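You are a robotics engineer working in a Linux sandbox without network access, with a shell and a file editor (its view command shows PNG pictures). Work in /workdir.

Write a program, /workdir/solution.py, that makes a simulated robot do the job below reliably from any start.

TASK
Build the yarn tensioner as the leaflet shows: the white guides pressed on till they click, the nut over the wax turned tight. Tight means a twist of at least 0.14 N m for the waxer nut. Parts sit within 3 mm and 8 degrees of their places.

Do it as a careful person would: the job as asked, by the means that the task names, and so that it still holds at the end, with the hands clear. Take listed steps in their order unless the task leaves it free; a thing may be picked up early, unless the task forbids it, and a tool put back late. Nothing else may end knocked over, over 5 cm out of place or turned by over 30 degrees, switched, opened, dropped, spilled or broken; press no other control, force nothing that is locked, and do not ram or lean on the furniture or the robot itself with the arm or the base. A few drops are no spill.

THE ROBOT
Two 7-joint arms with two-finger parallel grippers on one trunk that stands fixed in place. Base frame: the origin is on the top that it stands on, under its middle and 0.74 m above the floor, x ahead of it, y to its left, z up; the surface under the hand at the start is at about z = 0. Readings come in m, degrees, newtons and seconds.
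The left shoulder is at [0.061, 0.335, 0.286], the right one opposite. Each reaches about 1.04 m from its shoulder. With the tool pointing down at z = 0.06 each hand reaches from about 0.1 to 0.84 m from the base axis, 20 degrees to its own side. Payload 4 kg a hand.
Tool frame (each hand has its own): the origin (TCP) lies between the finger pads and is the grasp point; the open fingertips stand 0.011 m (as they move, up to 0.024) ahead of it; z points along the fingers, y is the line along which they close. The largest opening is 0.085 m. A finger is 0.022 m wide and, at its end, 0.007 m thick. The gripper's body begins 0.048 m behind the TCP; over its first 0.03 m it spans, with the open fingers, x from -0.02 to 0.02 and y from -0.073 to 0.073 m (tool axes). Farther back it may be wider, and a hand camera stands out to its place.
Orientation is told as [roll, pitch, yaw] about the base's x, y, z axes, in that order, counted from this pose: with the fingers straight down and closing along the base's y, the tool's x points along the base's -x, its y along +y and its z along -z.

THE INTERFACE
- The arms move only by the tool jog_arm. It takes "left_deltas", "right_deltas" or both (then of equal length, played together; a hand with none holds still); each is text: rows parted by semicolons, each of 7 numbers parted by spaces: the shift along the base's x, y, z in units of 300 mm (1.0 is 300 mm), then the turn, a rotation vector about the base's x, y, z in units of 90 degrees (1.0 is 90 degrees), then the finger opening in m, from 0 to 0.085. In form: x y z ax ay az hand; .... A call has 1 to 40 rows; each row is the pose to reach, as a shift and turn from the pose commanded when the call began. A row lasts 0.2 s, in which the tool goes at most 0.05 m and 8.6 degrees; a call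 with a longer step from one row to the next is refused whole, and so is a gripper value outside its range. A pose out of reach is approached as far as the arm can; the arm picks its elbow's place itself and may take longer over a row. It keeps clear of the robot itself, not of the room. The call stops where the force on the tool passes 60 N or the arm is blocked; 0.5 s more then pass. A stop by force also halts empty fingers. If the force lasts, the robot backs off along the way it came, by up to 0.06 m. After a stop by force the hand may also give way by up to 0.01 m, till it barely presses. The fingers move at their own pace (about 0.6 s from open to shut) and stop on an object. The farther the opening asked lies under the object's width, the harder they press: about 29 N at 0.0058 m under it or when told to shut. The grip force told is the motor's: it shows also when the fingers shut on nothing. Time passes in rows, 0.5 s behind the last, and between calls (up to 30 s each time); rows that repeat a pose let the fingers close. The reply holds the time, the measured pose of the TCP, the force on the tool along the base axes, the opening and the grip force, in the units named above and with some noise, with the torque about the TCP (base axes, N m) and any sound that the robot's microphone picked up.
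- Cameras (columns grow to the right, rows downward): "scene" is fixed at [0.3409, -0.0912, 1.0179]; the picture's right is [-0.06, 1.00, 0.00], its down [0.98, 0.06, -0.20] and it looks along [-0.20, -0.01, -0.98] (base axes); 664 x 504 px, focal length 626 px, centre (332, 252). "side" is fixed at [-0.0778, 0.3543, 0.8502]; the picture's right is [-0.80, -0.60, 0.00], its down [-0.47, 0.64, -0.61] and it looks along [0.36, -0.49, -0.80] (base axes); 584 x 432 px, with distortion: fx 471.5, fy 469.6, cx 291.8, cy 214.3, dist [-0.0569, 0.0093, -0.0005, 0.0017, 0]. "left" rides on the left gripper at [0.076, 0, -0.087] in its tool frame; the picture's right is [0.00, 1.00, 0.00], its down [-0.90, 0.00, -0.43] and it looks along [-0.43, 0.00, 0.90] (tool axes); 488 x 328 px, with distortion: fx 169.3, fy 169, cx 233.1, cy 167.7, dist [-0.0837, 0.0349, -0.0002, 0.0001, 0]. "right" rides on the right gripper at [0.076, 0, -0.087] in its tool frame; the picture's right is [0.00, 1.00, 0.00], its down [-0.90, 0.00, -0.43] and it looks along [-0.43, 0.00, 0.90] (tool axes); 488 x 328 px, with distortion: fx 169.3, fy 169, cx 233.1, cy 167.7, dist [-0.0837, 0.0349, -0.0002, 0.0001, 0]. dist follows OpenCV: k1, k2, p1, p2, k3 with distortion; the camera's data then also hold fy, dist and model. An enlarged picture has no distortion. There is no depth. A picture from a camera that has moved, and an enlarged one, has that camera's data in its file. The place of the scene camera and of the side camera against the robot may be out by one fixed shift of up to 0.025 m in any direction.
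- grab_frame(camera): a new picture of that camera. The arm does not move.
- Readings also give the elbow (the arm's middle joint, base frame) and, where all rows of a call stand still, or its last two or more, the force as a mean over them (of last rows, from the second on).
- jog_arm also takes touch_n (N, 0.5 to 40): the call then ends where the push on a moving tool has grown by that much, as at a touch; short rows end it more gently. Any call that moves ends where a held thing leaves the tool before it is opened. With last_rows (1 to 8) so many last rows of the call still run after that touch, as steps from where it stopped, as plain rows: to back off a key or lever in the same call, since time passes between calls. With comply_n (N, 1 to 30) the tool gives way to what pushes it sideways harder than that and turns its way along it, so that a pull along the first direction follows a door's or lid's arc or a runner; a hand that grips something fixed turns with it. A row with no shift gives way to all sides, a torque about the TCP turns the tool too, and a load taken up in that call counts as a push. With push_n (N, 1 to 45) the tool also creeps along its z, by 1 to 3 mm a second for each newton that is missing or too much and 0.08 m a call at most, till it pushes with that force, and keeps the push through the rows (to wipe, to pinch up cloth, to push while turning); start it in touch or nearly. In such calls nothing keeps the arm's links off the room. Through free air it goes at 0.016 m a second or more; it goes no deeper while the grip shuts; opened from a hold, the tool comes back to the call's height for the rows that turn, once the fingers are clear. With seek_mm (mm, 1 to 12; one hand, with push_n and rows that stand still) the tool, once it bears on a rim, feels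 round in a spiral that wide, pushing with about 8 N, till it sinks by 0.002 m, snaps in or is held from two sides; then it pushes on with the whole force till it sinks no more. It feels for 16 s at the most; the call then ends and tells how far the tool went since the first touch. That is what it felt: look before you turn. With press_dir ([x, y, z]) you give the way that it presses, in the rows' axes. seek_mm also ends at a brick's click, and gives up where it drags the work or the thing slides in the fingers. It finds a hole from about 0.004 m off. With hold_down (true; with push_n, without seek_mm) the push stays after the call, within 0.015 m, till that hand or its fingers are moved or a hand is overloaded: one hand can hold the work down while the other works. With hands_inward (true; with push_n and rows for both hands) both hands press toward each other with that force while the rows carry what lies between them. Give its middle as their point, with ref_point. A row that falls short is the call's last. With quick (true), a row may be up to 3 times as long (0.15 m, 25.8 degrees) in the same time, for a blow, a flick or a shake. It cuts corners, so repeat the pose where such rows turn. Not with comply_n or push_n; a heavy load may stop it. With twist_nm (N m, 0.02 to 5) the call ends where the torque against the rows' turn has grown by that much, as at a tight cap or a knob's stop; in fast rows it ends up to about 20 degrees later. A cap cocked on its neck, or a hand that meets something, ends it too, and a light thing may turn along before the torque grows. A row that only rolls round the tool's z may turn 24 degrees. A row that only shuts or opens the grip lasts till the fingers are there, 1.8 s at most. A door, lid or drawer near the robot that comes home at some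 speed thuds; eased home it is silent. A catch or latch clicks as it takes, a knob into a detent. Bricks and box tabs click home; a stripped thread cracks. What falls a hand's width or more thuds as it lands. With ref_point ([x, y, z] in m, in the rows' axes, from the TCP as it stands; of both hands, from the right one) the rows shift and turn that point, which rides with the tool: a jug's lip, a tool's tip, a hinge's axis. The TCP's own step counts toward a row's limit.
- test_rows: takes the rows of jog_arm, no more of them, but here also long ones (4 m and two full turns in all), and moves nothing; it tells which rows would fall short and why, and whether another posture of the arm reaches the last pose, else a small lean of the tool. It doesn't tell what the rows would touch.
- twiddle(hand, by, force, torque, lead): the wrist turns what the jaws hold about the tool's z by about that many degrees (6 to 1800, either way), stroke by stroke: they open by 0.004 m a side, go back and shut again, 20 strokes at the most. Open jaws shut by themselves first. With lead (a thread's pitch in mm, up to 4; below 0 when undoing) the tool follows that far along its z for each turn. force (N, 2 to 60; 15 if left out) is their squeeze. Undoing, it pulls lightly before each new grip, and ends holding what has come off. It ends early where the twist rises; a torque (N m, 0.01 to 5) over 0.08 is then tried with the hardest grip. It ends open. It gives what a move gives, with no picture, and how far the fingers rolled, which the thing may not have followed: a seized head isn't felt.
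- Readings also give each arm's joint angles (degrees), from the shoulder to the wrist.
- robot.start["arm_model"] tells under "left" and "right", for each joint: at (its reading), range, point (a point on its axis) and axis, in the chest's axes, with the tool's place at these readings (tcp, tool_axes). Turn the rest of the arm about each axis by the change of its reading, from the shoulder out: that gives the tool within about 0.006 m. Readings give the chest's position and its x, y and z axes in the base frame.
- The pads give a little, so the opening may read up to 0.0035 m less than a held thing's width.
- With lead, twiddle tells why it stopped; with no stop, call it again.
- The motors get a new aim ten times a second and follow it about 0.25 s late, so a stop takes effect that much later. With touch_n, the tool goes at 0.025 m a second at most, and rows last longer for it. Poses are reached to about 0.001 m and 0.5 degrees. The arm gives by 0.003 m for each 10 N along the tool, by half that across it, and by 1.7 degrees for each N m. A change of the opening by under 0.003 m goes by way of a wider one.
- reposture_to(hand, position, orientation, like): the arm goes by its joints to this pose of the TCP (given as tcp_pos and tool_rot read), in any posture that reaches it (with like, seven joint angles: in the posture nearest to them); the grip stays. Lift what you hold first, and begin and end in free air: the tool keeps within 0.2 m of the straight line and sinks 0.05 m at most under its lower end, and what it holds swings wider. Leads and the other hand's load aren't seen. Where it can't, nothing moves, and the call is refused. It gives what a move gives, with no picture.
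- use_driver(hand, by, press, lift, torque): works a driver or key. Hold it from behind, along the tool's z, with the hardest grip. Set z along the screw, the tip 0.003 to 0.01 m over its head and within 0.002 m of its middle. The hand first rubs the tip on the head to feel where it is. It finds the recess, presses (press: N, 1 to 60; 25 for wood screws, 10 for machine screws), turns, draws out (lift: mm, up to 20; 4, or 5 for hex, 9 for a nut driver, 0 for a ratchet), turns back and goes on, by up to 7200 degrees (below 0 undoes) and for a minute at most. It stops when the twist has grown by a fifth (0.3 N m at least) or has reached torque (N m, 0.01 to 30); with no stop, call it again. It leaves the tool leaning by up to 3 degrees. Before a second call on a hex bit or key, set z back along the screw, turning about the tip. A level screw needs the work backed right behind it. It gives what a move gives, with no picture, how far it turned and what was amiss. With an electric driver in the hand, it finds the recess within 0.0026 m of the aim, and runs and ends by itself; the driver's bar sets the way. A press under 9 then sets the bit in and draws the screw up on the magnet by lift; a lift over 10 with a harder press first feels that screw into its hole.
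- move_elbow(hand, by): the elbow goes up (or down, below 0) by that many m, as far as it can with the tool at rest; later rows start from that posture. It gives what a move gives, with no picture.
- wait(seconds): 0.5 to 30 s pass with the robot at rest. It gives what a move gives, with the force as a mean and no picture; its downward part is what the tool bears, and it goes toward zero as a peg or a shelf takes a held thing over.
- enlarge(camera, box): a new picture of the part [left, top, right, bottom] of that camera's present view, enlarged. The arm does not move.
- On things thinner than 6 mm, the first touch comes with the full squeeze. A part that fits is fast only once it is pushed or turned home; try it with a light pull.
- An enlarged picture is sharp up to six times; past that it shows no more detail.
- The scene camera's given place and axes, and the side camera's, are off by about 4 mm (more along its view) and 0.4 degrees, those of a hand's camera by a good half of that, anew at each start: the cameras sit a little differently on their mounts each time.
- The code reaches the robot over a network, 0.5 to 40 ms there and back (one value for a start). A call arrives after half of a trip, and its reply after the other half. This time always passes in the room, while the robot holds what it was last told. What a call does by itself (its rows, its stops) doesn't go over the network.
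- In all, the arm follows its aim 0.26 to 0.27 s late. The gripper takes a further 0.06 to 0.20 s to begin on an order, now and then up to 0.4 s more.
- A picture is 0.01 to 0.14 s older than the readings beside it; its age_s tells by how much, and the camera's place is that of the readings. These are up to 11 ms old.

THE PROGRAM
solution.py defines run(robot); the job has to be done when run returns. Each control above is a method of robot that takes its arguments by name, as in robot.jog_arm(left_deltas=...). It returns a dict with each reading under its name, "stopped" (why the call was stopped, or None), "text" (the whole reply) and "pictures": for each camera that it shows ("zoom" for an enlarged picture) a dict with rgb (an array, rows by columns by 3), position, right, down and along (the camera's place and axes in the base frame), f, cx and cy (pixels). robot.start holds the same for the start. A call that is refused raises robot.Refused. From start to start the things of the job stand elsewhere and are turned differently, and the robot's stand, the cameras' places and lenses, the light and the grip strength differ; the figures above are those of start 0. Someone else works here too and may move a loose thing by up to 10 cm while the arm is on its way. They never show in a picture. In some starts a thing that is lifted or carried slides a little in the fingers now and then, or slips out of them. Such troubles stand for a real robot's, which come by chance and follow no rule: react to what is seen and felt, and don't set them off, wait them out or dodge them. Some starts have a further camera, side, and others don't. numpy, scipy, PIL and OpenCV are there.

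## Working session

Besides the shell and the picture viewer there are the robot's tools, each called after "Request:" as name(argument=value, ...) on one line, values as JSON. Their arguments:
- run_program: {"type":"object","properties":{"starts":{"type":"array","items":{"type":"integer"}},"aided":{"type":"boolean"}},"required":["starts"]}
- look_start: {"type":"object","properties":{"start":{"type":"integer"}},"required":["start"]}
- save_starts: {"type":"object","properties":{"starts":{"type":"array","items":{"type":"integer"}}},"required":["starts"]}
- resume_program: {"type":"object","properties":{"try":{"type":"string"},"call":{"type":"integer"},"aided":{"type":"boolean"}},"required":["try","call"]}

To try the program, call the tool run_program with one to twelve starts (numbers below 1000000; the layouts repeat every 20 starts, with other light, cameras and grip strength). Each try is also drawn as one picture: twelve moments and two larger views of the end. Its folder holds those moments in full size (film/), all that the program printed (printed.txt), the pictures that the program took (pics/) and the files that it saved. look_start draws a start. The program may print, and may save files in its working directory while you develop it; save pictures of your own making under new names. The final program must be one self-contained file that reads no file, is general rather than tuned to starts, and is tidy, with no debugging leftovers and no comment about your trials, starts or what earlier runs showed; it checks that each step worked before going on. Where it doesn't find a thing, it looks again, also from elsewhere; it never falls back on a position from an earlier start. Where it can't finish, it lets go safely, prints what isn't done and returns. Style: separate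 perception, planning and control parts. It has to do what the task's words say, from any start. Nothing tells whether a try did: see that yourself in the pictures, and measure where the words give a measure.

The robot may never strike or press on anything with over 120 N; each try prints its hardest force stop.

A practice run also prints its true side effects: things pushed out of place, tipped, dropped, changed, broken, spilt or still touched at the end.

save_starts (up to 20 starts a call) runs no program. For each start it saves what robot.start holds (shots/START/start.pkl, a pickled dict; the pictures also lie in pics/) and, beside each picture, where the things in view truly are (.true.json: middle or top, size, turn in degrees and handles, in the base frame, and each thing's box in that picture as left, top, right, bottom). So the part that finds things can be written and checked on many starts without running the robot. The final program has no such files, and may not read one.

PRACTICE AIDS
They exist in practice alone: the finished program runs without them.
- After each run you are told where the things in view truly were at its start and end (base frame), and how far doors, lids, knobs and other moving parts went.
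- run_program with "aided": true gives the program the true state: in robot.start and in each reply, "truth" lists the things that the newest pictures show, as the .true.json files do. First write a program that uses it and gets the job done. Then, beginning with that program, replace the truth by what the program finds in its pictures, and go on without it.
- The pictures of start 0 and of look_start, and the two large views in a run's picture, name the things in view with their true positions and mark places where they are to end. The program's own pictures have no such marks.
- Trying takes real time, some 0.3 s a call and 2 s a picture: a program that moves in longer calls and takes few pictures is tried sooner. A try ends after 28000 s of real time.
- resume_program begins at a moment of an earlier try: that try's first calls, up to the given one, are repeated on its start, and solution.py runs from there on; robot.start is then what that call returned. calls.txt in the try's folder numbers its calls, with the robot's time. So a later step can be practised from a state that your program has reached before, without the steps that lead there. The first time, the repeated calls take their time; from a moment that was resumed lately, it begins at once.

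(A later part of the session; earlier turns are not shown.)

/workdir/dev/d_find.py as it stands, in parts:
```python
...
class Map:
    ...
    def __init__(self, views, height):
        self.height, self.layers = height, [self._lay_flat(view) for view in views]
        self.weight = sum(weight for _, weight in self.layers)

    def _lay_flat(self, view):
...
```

View /workdir/tmp/a.png

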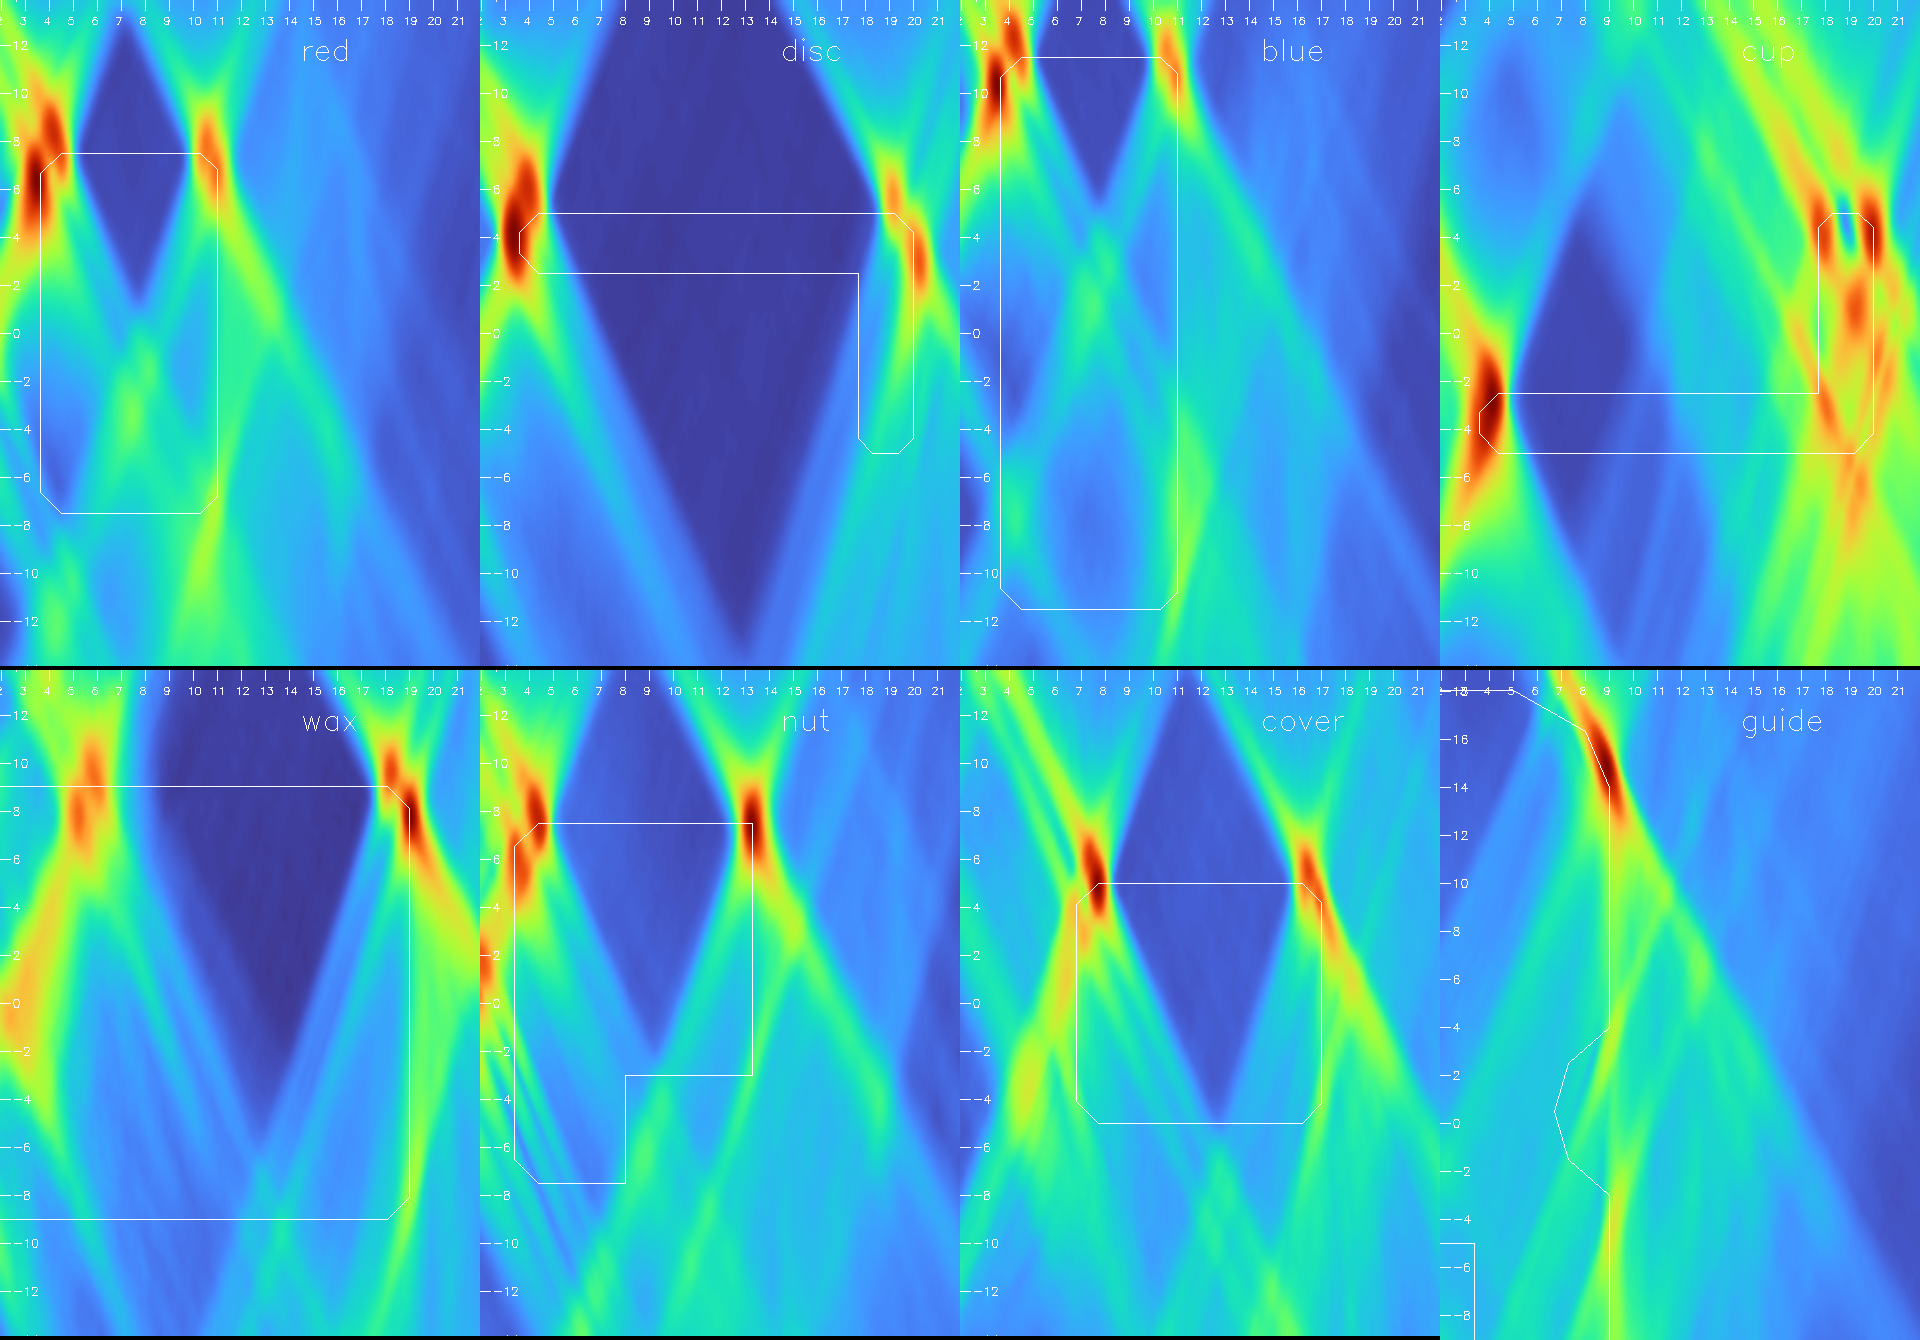

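```bash
cd /workdir; python - <<'E'
s=open('/workdir/dev/d_find.py').read()
s=s.replace("""        self.height, self.layers = height, [self._lay_flat(view) for view in views]
""","""        self.height = height
        self.layers = [self._lay_flat(view) for view in views]
""")
open('/workdir/dev/d_find.py','w').write(s)
E
python tmp/t12.py
```

```text
0   bed [6. 1.] -2   board [5. 1.] 0   board [5. 0.] 1   leaflet [-93.  -1.] 0
      132 [(5, 'guide', 50), (9, 'guide', 28), (12, 'disc', 22)] 50 1.1 5.2 1.5
1   bed [0. 3.] 0   board [ 2. -0.] -1   board [-0.  1.] 2   leaflet [-89.  -4.] 0
      95 [(11, 'disc', 23), (11, 'guide', 52), (12, 'guide', 65)] 65 1.1 4.6 1.4
2   bed [-0. -1.] -1   board [-1.  0.] 1   board [ 4. -1.] -1   leaflet [-90.   2.] -2
      100 [(5, 'guide', 53), (10, 'disc', 34), (11, 'guide', 41)] 53 1.2 4.3 1.1
3   bed [0. 1.] -1   board [-1. -0.] 1   board [-1. -1.] 0   leaflet [-91.   2.] 0
      110 [(12, 'disc', 64), (14, 'guide', 57), (16, 'guide', 68)] 68 0.9 4.5 1.3
4   bed [ 2. -1.] 0   board [-1.  1.] -1   board [0. 2.] 0   leaflet [-92.   1.] 0
      96 [(5, 'disc', 37), (8, 'guide', 43), (21, 'disc', 69)] 69 1.0 4.1 1.1
5   bed [-2. -1.] -1   board [-0.  1.] 0   board [-3. -1.] 1   leaflet [-91.  -0.] -2
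      101 [(6, 'cover', 3), (7, 'disc', 29), (10, 'disc', 40)] 55 1.0 4.5 1.1
6   bed [-2. -2.] 0   board [ 4. -3.] 0   board [0. 1.] 0   leaflet [-88.  13.] -1
      110 [(8, 'disc', 15), (8, 'guide', 49), (9, 'guide', 48)] 49 1.1 3.9 1.0
7   bed [-3. -2.] 1   board [-2.  3.] -1   board [-3.  0.] 2   leaflet [-97.   7.] -2
      91 [(7, 'disc', 32), (7, 'guide', 44), (10, 'disc', 45)] 45 0.9 3.6 1.0
8   bed [ 0. -1.] 0   board [2. 1.] 0   board [2. 0.] 0   leaflet [-93.  -3.] 0
      108 [(6, 'cup', 1), (14, 'guide', 95), (29, 'disc', 57)] 95 1.0 3.8 1.0
9   bed [-2. -1.] 0   board [-2. -1.] 1   board [6. 1.] 1   leaflet [-94.  -9.] 0
      116 [(9, 'guide', 34), (10, 'disc', 37), (27, 'disc', 71)] 77 0.9 3.9 1.2
10   bed [2. 2.] 2   board [-0. -1.] -2   board [-1.  1.] -2   leaflet [-94.  -1.] 0
      108 [(6, 'guide', 31), (10, 'disc', 29), (10, 'disc', 44)] 44 1.0 3.9 1.0
11   bed [ 2. -0.] 1   board [2. 2.] 1   board [ 5. -3.] 1   leaflet [-92.  -0.] -1
      96 [(6, 'disc', 35), (8, 'cup', 2), (13, 'guide', 71)] 83 1.0 4.0 1.0
12   bed [ 1. -5.] 1   board [ 1. -3.] 0   board [2. 2.] -1   leaflet [-93.  -1.] -1
      114 [(9, 'guide', 32), (10, 'disc', 47), (13, 'guide', 54)] 54 0.9 3.5 1.1
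13   bed [ 3. -1.] 1   board [0. 1.] 0   board [3. 0.] 2   leaflet [-87.   2.] -1
      92 [(10, 'guide', 32), (11, 'guide', 53), (12, 'disc', 45)] 65 0.8 3.6 1.0
14   bed [2. 1.] -2   board [ 1. -1.] 0   board [1. 4.] -1   leaflet [-93.   1.] 0
      94 [(8, 'cover', 26), (12, 'guide', 49), (26, 'disc', 51)] 54 0.9 3.7 1.1
15   bed [ 2. -2.] 0   board [ 0. -4.] -1   board [ 4. -3.] 0   leaflet [-92.   1.] 1
      104 [(6, 'nut', 5), (7, 'guide', 49), (15, 'disc', 67)] 67 0.9 3.7 1.0
```

```bash
cd /workdir; ls -la . dev dev/tmp tmp 2>/dev/null | head -100; wc -l dev/*.py
```

```text
.:
total 44
drwxr-xr-x  8 agent agent  4096 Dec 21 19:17 .
drwxr-xr-x 22 root  root   4096 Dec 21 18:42 ..
drwxr-xr-x  2 agent agent  4096 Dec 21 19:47 dev
drwxr-xr-x  2 agent agent  4096 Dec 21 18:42 pics
drwxr-xr-x 23 agent agent  4096 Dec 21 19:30 runs
drwxr-xr-x 22 agent agent  4096 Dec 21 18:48 shots
-rw-r--r--  1 agent agent 11237 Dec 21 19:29 solution.py
drwxr-xr-x  3 agent agent  4096 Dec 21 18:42 start0
drwxr-xr-x  2 agent agent  4096 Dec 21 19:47 tmp

dev:
total 96
drwxr-xr-x 2 agent agent  4096 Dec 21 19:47 .
drwxr-xr-x 8 agent agent  4096 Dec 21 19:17 ..
-rw-r--r-- 1 agent agent  2798 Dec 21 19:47 a_geometry.py
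-rw-r--r-- 1 agent agent  6165 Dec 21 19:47 b_parts.py
-rw-r--r-- 1 agent agent  6999 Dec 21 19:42 b_shapes.py
-rw-r--r-- 1 agent agent  2153 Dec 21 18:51 base.py
-rw-r--r-- 1 agent agent  3616 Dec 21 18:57 c_kin.py
-rw-r--r-- 1 agent agent 11295 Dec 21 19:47 d_find.py
-rw-r--r-- 1 agent agent  8185 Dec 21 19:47 d_view.py
-rw-r--r-- 1 agent agent   867 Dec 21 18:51 ex2.py
-rw-r--r-- 1 agent agent  2522 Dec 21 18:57 ex3.py
-rw-r--r-- 1 agent agent  2488 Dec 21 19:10 ex4.py
-rw-r--r-- 1 agent agent  3001 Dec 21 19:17 ex5.py
-rw-r--r-- 1 agent agent  1470 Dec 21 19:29 ex6.py
-rw-r--r-- 1 agent agent  2507 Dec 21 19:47 lab.py
-rw-r--r-- 1 agent agent  1042 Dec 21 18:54 ortho.py
-rw-r--r-- 1 agent agent  1813 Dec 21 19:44 shapefit.py
-rw-r--r-- 1 agent agent  1383 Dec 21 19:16 view.py
-rw-r--r-- 1 agent agent  3524 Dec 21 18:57 xbase.py

tmp:
total 5880
drwxr-xr-x 2 agent agent    4096 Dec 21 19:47 .
drwxr-xr-x 8 agent agent    4096 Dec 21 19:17 ..
-rw-r--r-- 1 agent agent 2883598 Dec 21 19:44 a.png
-rw-r--r-- 1 agent agent 2961006 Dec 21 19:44 b.png
-rw-r--r-- 1 agent agent    7671 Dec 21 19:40 cal.pkl
-rw-r--r-- 1 agent agent    7637 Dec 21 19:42 cal2.pkl
-rw-r--r-- 1 agent agent   91403 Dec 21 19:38 label.pkl
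-rw-r--r-- 1 agent agent     384 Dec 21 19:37 t1.py
-rw-r--r-- 1 agent agent     858 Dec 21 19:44 t10.py
-rw-r--r-- 1 agent agent    1514 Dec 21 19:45 t11.py
-rw-r--r-- 1 agent agent    1532 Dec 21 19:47 t12.py
-rw-r--r-- 1 agent agent    2263 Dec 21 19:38 t2.py
-rw-r--r-- 1 agent agent    1951 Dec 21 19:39 t3.py
-rw-r--r-- 1 agent agent    1238 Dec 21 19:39 t4.py
-rw-r--r-- 1 agent agent    2575 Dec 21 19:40 t5.py
-rw-r--r-- 1 agent agent     934 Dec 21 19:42 t6.py
-rw-r--r-- 1 agent agent     686 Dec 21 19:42 t7.py
-rw-r--r-- 1 agent agent    1207 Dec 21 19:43 t8.py
-rw-r--r-- 1 agent agent    2322 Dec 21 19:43 t9.py
-rw-r--r-- 1 agent agent     296 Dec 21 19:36 v1.py
   92 dev/a_geometry.py
  136 dev/b_parts.py
  130 dev/b_shapes.py
   32 dev/base.py
   69 dev/c_kin.py
  210 dev/d_find.py
  161 dev/d_view.py
   15 dev/ex2.py
   39 dev/ex3.py
   38 dev/ex4.py
   44 dev/ex5.py
   23 dev/ex6.py
   36 dev/lab.py
   19 dev/ortho.py
   24 dev/shapefit.py
   22 dev/view.py
   53 dev/xbase.py
 1143 total
```

```bash
cd /workdir/dev; cat a_geometry.py b_shapes.py b_parts.py
```

```text
"""Builds the yarn tensioner of the leaflet with a two-armed robot.

The file has five parts: the geometry of the job, perception (pictures to poses), planning
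(poses to collision-free motions), control (motions to robot calls) and the job itself.
Lengths are in m and angles in degrees, in the robot's base frame unless a name says otherwise.
"""
from dataclasses import dataclass, field, replace
from functools import cached_property, lru_cache
from itertools import product

import cv2
import numpy as np
from numpy.lib.stride_tricks import sliding_window_view
from scipy.linalg import block_diag
from scipy.spatial.transform import Rotation

# ======================================================================================
# Geometry
# ======================================================================================

MM = 0.001
UP = np.array([0.0, 0.0, 1.0])
TOOL_DOWN = np.diag([-1.0, 1.0, -1.0])
HANDS = ("left", "right")


def unit(v):
    v = np.asarray(v, float)
    return v / np.maximum(np.linalg.norm(v, axis=-1, keepdims=True), 1e-12)


def turn(axis, degrees):
    """Rotation matrix (or a stack of them) about an axis."""
    return Rotation.from_rotvec(np.multiply.outer(np.radians(degrees), unit(axis))).as_matrix()


def turn_between(a, b):
    """The smallest rotation that takes direction a to direction b."""
    axis = np.cross(a, b)
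    if np.linalg.norm(axis) < 1e-9:
        axis = frame_about(a)[:, 0]
    return turn(axis, angle_between(a, b))


def angle_between(a, b):
    return np.degrees(np.arccos(np.clip(np.sum(unit(a) * unit(b), axis=-1), -1, 1)))


def turn_size(a, b):
    """The angle of the rotation between two orientations."""
    return np.degrees(Rotation.from_matrix(a @ np.swapaxes(b, -1, -2)).magnitude())


def heading(degrees):
    a = np.radians(degrees)
    return np.stack([np.cos(a), np.sin(a), np.zeros_like(a)], axis=-1)


def frame_about(z, x_hint=None):
    """A right-handed frame with the given z axis and its x axis nearest to the hint."""
    z = unit(z)
    if x_hint is None:
        x_hint = np.eye(3)[np.argmin(np.abs(z))]
    y = unit(np.cross(z, x_hint))
    return np.column_stack([np.cross(y, z), y, z])


@dataclass(frozen=True)
class Pose:
    """A rigid placement: position p and rotation matrix R."""
    p: np.ndarray
    R: np.ndarray

    def __matmul__(self, other):
        return Pose(self.p + self.R @ other.p, self.R @ other.R)

    def inverse(self):
        return Pose(-self.R.T @ self.p, self.R.T)

    def apply(self, points):
        return np.asarray(points) @ self.R.T + self.p

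    def local(self, points):
        return (np.asarray(points) - self.p) @ self.R

    def shifted(self, by):
        return Pose(self.p + by, self.R)

    @property
    def axis(self):
        return self.R[:, 2]



class Block:
    """A box along its frame's axes, given by its x, y and z ranges in mm.

    crispness tells how much its edges count in a fit."""

    def __init__(self, x, y, z, crispness=1.0):
        self.crispness = crispness
        self.low, self.high = np.sort(np.array([x, y, z], float) * MM).T
        self.middle, self.half = (self.low + self.high) / 2, (self.high - self.low) / 2

    def distance(self, points):
        out = np.abs(points - self.middle) - self.half
        return np.linalg.norm(np.maximum(out, 0), axis=-1) + np.minimum(out.max(axis=-1), 0)

    def hides(self, points, eye, grown=-0.1 * MM):
        """Whether the box, grown a little, stands between each point and the eye."""
        ray = eye - points + 1e-12
        a, b = (self.low - grown - points) / ray, (self.high + grown - points) / ray
        enter, leave = np.minimum(a, b).max(axis=-1), np.maximum(a, b).min(axis=-1)
        return (enter < leave) & (leave > 0) & (enter < 1) & (self.half.min() + grown > 0)

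    def edges(self, eye, spacing):
        """Points on the box's edges, their directions and the length that each stands for."""
        for along in np.flatnonzero(self.half > 0):
            count = int(np.ceil(2 * self.half[along] / spacing))
            steps = (np.arange(count) + 0.5) / count * 2 - 1
            signs = [[0] if i == along or self.half[i] == 0 else [-1, 1] for i in range(3)]
            for corner in product(*signs):
                points = self.middle + self.half * (corner + np.outer(steps, np.eye(3)[along]))
                yield (points, np.tile(np.eye(3)[along], (count, 1)),
                       self.crispness * 2 * self.half[along] / count)

    def skin(self, spacing):
        """Points that cover the box's surface."""
        lines = [np.linspace(a, b, int(np.ceil((b - a) / spacing)) + 1)
                 for a, b in zip(self.low, self.high)]
        points = np.stack(np.meshgrid(*lines), axis=-1).reshape(-1, 3)
        return points[self.distance(points) > -1e-9]


class Lathe:
    """A turned solid about an upright axis at x, from its (radius, height) outline in mm.

    The outline runs from the bottom's middle outward, up, and back in. Its corners show as lines
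    in a picture, except for the plain ones, which show only against the background."""
    CELL = 0.2 * MM

    def __init__(self, outline, x=0.0, plain=()):
        self.outline, self.at = np.array(outline, float) * MM, np.array([x * MM, 0.0, 0.0])
        self.plain = plain
        self.radius = self.outline[:, 0].max()
        self.bottom, self.top = self.outline[:, 1].min(), self.outline[:, 1].max()
        cells = np.round((self.outline - [0, self.bottom]) / self.CELL).astype(np.int32)
        self.section = cv2.fillPoly(np.zeros(cells.max(axis=0)[::-1] + 2, np.uint8), [cells], 1)
        self.section = cv2.erode(np.pad(self.section, ((1, 1), (0, 0))), np.ones((3, 3), np.uint8))

    def distance(self, points):
        """Distance from the cylinder that just holds the solid."""
        local = points - self.at
        side = np.hypot(local[..., 0], local[..., 1]) - self.radius
        end = np.maximum(local[..., 2] - self.top, self.bottom - local[..., 2])
        return np.hypot(np.maximum(side, 0), np.maximum(end, 0)) + np.minimum(
            np.maximum(side, end), 0)

    def hides(self, points, eye):
        """Whether the solid stands between each point and the eye."""
        middle = self.at + UP * (self.bottom + self.top) / 2
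        size = np.hypot(self.radius, (self.top - self.bottom) / 2)
        ray, hidden = unit(eye - points), np.zeros(len(points), bool)
        nearest = np.sum((middle - points) * ray, axis=1)
        near = np.linalg.norm(points + ray * nearest[:, None] - middle, axis=1) < size
        steps = np.maximum(nearest[near, None] + np.arange(-size, size, 0.7 * MM), 0)
        x, y, z = np.moveaxis(points[near, None] - self.at + steps[..., None] * ray[near, None],
                              -1, 0)
        rows = np.clip((z - self.bottom) / self.CELL + 1.5, 0, self.section.shape[0] - 1)
        columns = np.minimum(np.hypot(x, y) / self.CELL + 0.5, self.section.shape[1] - 1)
        hidden[near] = self.section[rows.astype(int), columns.astype(int)].any(axis=1)
        return hidden

    def edges(self, eye, spacing):
        """Points on the creases and on the silhouette, as for a block."""
        eye = eye - self.at
        off, bearing = max(np.hypot(*eye[:2]), 1e-6), np.degrees(np.arctan2(eye[1], eye[0]))
        runs = np.roll(self.outline, -1, axis=0) - self.outline
        normals = unit(runs[:, ::-1] * [1, -1])
        for i, (radius, z) in enumerate(self.outline):
            if radius == 0:
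                continue
            count = 4 * int(np.ceil(np.pi * radius / spacing / 2))
            angles = (np.arange(count) + 0.5) * 360 / count
            facing = [n[0] * (off * np.cos(np.radians(angles)) - radius) + n[1] * (eye[2] - z) > 0
                      for n in (normals[i - 1], normals[i])]
            angles = bearing + angles[facing[0] ^ facing[1] if i in self.plain
                                      else facing[0] | facing[1]]
            yield (self.at + radius * heading(angles) + z * UP, heading(angles + 90),
                   2 * np.pi * radius / count)
            grazing = normals[i, 0] * radius + normals[i, 1] * (z - eye[2])
            if abs(grazing) < normals[i, 0] * off:
                count = int(np.ceil(np.linalg.norm(runs[i]) / spacing))
                r, h = (self.outline[i] + np.outer(np.arange(count) + 0.5, runs[i] / count)).T
                for side in (-1, 1):
                    out = heading(bearing + side * np.degrees(
                        np.arccos(grazing / (normals[i, 0] * off))))
                    yield (self.at + np.outer(r, out) + np.outer(h, UP),
                           np.tile(unit(runs[i, 0] * out + runs[i, 1] * UP), (count, 1)),
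                           np.linalg.norm(runs[i]) / count)


class Shape:
    """A rigid thing made of solids; spacing (mm) is how closely its edges are sampled."""

    def __init__(self, *solids, spacing):
        self.solids, self.spacing = solids, spacing * MM

    def distance(self, points):
        return np.min([solid.distance(points) for solid in self.solids], axis=0)

    def hides(self, points, eye):
        return np.any([solid.hides(points, eye) for solid in self.solids], axis=0)

    def edges(self, eye):
        """The edge points seen from the eye, their directions and their lengths as seen."""
        pieces = [piece for solid in self.solids for piece in solid.edges(eye, self.spacing)]
        points, directions = (np.concatenate([piece[i] for piece in pieces]) for i in (0, 1))
        lengths = np.concatenate([np.full(len(piece[0]), piece[2]) for piece in pieces])
        lengths *= np.linalg.norm(np.cross(directions, unit(eye - points)), axis=1)
        seen = ~self.hides(points, eye)
        return points[seen], directions[seen], lengths[seen]


# ======================================================================================
# The things of the job
# ======================================================================================

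@dataclass(frozen=True, eq=False)
class Kind:
    """A sort of part. Its frame lies in its middle, with z pointing up once it is in place.

    colour holds the mean and the spread of its lightness, redness and blueness against the bench;
    band is the stretch of its axis (mm) that is full width, for the pads to hold; mouth is the
    height (mm) at which its hole begins."""
    name: str
    outline: list
    colour: tuple
    band: tuple
    mouth: float
    reversible: bool = False
    plain: tuple = ()

    @cached_property
    def body(self):
        return Lathe(self.outline, plain=self.plain)

    @cached_property
    def shape(self):
        return Shape(self.body, spacing=1.5 if self.body.radius > 15 * MM else 1.0)

    @cached_property
    def skin(self):
        """Points that cover the part's surface."""
        corners = self.body.outline
        section = np.concatenate([
            np.linspace(a, b, int(np.linalg.norm(b - a) / (4 * MM)) + 1, endpoint=False)
            for a, b in zip(corners, np.roll(corners, -1, axis=0))])
        around = heading(np.arange(0, 360, 15))
        return (section[:, :1, None] * around + section[:, 1:, None] * UP).reshape(-1, 3)

    @property
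    def width(self):
        return 2 * self.body.radius


def ring(radius, height, bore, mouth, chamfer):
    """The outline of a ring that is alike at both ends."""
    h, lead = height / 2, mouth - bore
    half = [(bore, h - lead), (mouth, h), (radius - chamfer, h), (radius, h - chamfer)]
    return [(r, -z) for r, z in half] + half[::-1]


BRASS = ((-0.1, 0.17, -0.37), (0.35, 0.05, 0.11))
GUIDE = Kind("porcelain guide",
             [(3.3, -17), (4.2, -18), (8.8, -18), (9, -3), (7.3, -1.5), (6.7, 0.5), (7.3, 2.5),
              (9, 4), (9, 14.5), (8.4, 16.5), (6.8, 17.7), (5, 18), (0, 18), (0, -3), (3.3, -3)],
             ((0.36, 0.02, -0.01), (0.17, 0.03, 0.03)), (-17, 14.5), -18,
             plain=(4, 5, 6, 7, 8, 9, 10, 11, 14))
CUP = Kind("brass cup",
           [(3.55, -3.9), (4.15, -5), (19.1, -5), (19.95, -3.9), (19.85, 5), (17.9, 5),
            (17.9, -2.3), (4.2, -2.3), (3.55, -3.1)], BRASS, (-4, 5), -5)
DISC = Kind("steel disc", [(r, -z) for r, z in CUP.outline[::-1]],
            ((0.23, 0.0, 0.04), (0.27, 0.03, 0.045)), (-5, 4), 2.3)
RED = Kind("red weight", ring(11, 15, 3.55, 4.4, 0.4),
           ((-0.12, 0.55, -0.01), (0.18, 0.12, 0.04)), (-7, 7), -7.5, reversible=True)
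BLUE = Kind("blue weight", ring(11, 23, 3.55, 4.4, 0.4),
            ((-0.1, -0.15, 0.35), (0.18, 0.04, 0.07)), (-11, 11), -11.5, reversible=True)
WAX = Kind("wax roll", [(0, -9), (18.2, -9), (19, -8), (19, 8), (18.2, 9), (0, 9)],
           ((0.25, 0.1, -0.37), (0.2, 0.025, 0.06)), (-8, 8), -9, reversible=True)
COVER = Kind("wax cover", ring(17, 10, 6.75, 7.7, 0.45),
             ((-0.48, 0.01, 0.05), (0.15, 0.025, 0.03)), (-4.5, 4.5), -5, reversible=True)
NUT = Kind("waxer nut", [(3.45, -6.3), (4.3, -7.5), (8, -7.5), (8, -3), (12.95, -3), (12.95, 7.5),
                         (4.3, 7.5), (3.45, 6.3)], BRASS, (-3, 7.5), -7.5)
KINDS = (GUIDE, DISC, CUP, RED, BLUE, WAX, COVER, NUT)
WAX_HOLE = Shape(*(Block((-half, half), (-half, half), (z, z))
                   for half, z in ((5.8, 9.0), (4.85, 8.0))), spacing=0.5)

# The bed's frame lies on the bench under its middle, with x toward the waxer; sizes in mm.
PLATE = 16.0
FAR_PIN, OUTER_POST, MIDDLE_POST, WAXER, NEAR_PIN = -121.05, -62.1, 3.0, 67.1, 122.1
PIN_TIP, POST_TIP, STUD_TIP = 35.0, 64.0, 61.5


def round_post(x, boss, tip):
    return (Lathe([(0, PLATE), (11, PLATE), (11, boss), (0, boss)], x),
            Lathe([(0, boss), (3, boss), (3, tip - 3), (1.2, tip), (0, tip)], x, plain=(1, 2)))


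BED = Shape(Block((-139.6, 139.6), (-39.8, 39.8), (2, 13.6), 0.3),
            Block((-70.1, 10.1), (-35.7, -26.3), (16.3, 16.3), 2.0),
            *round_post(FAR_PIN, 20, PIN_TIP), *round_post(NEAR_PIN, 20, PIN_TIP),
            *round_post(OUTER_POST, 27, POST_TIP), *round_post(MIDDLE_POST, 27, POST_TIP),
            Lathe([(0, PLATE), (16, PLATE), (16, 26.8), (0, 26.8)], WAXER),
            Block((WAXER - 4.5, WAXER + 4.5), (-4.5, 4.5), (26.8, 53)),
            Lathe([(0, 53), (2.8, 53), (2.8, 60), (2, STUD_TIP), (0, STUD_TIP)], WAXER,
                  plain=(1, 2)), spacing=3.0)
BED_PLATE = Block((-140, 140), (-40, 40), (0, PLATE))
BOARD = Block((-90, 90), (-125, 125), (0, 9))
LEAFLET_HEM = Block((-210, 210), (0, 10), (0, 0))
BED_COLOUR = ((-0.34, -0.095, -0.01), (0.15, 0.035, 0.03))
BOARD_COLOUR = ((-0.09, -0.08, 0.12), (0.2, 0.03, 0.035))
PAPER_COLOUR = ((0.55, 0.02, 0.01), (0.2, 0.04, 0.04))


@dataclass(eq=False)
class Part:
    kind: Kind
    pose: Pose


def fingertip(opening):
    """How far the fingertips stand ahead of the TCP."""
    return np.interp(opening, [0.02, 0.04, 0.06, 0.085], [0.0239, 0.0224, 0.0187, 0.0109])


def finger_blocks(opening):
    """The pads, the fingers and their linkage in the tool frame."""
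    gap, tip = opening / 2 / MM, fingertip(opening) / MM
    parts = [(11, gap, gap + 7.5, tip - 38, tip), (8, gap + 7, gap + 15, tip - 40, tip - 4),
             (20, gap, gap + 31, tip - 62, tip - 40), (20, 0, 58 + 0.36 * gap, -95, tip - 62)]
    return [Block((-x, x), (side * inner, side * outer), (back, front))
            for x, inner, outer, back, front in parts for side in (-1, 1)]


def ground(points, slabs):
    """The height of what lies under the points; slabs are the (block, pose) pairs on the bench."""
    height = np.zeros(np.shape(points)[:-1])
    for block, pose in slabs:
        over = np.all(np.abs(pose.local(points) - block.middle)[..., :2] < block.half[:2], axis=-1)
        height = np.where(over, np.maximum(height, block.high[2]), height)
    return height


def resting(kind, pose, slabs):
    """The pose raised or lowered till the part just touches what is under it."""
    skin = pose.apply(0.98 * kind.skin)
    return pose.shifted(UP * np.max(ground(skin, slabs) - skin[:, 2]))
```

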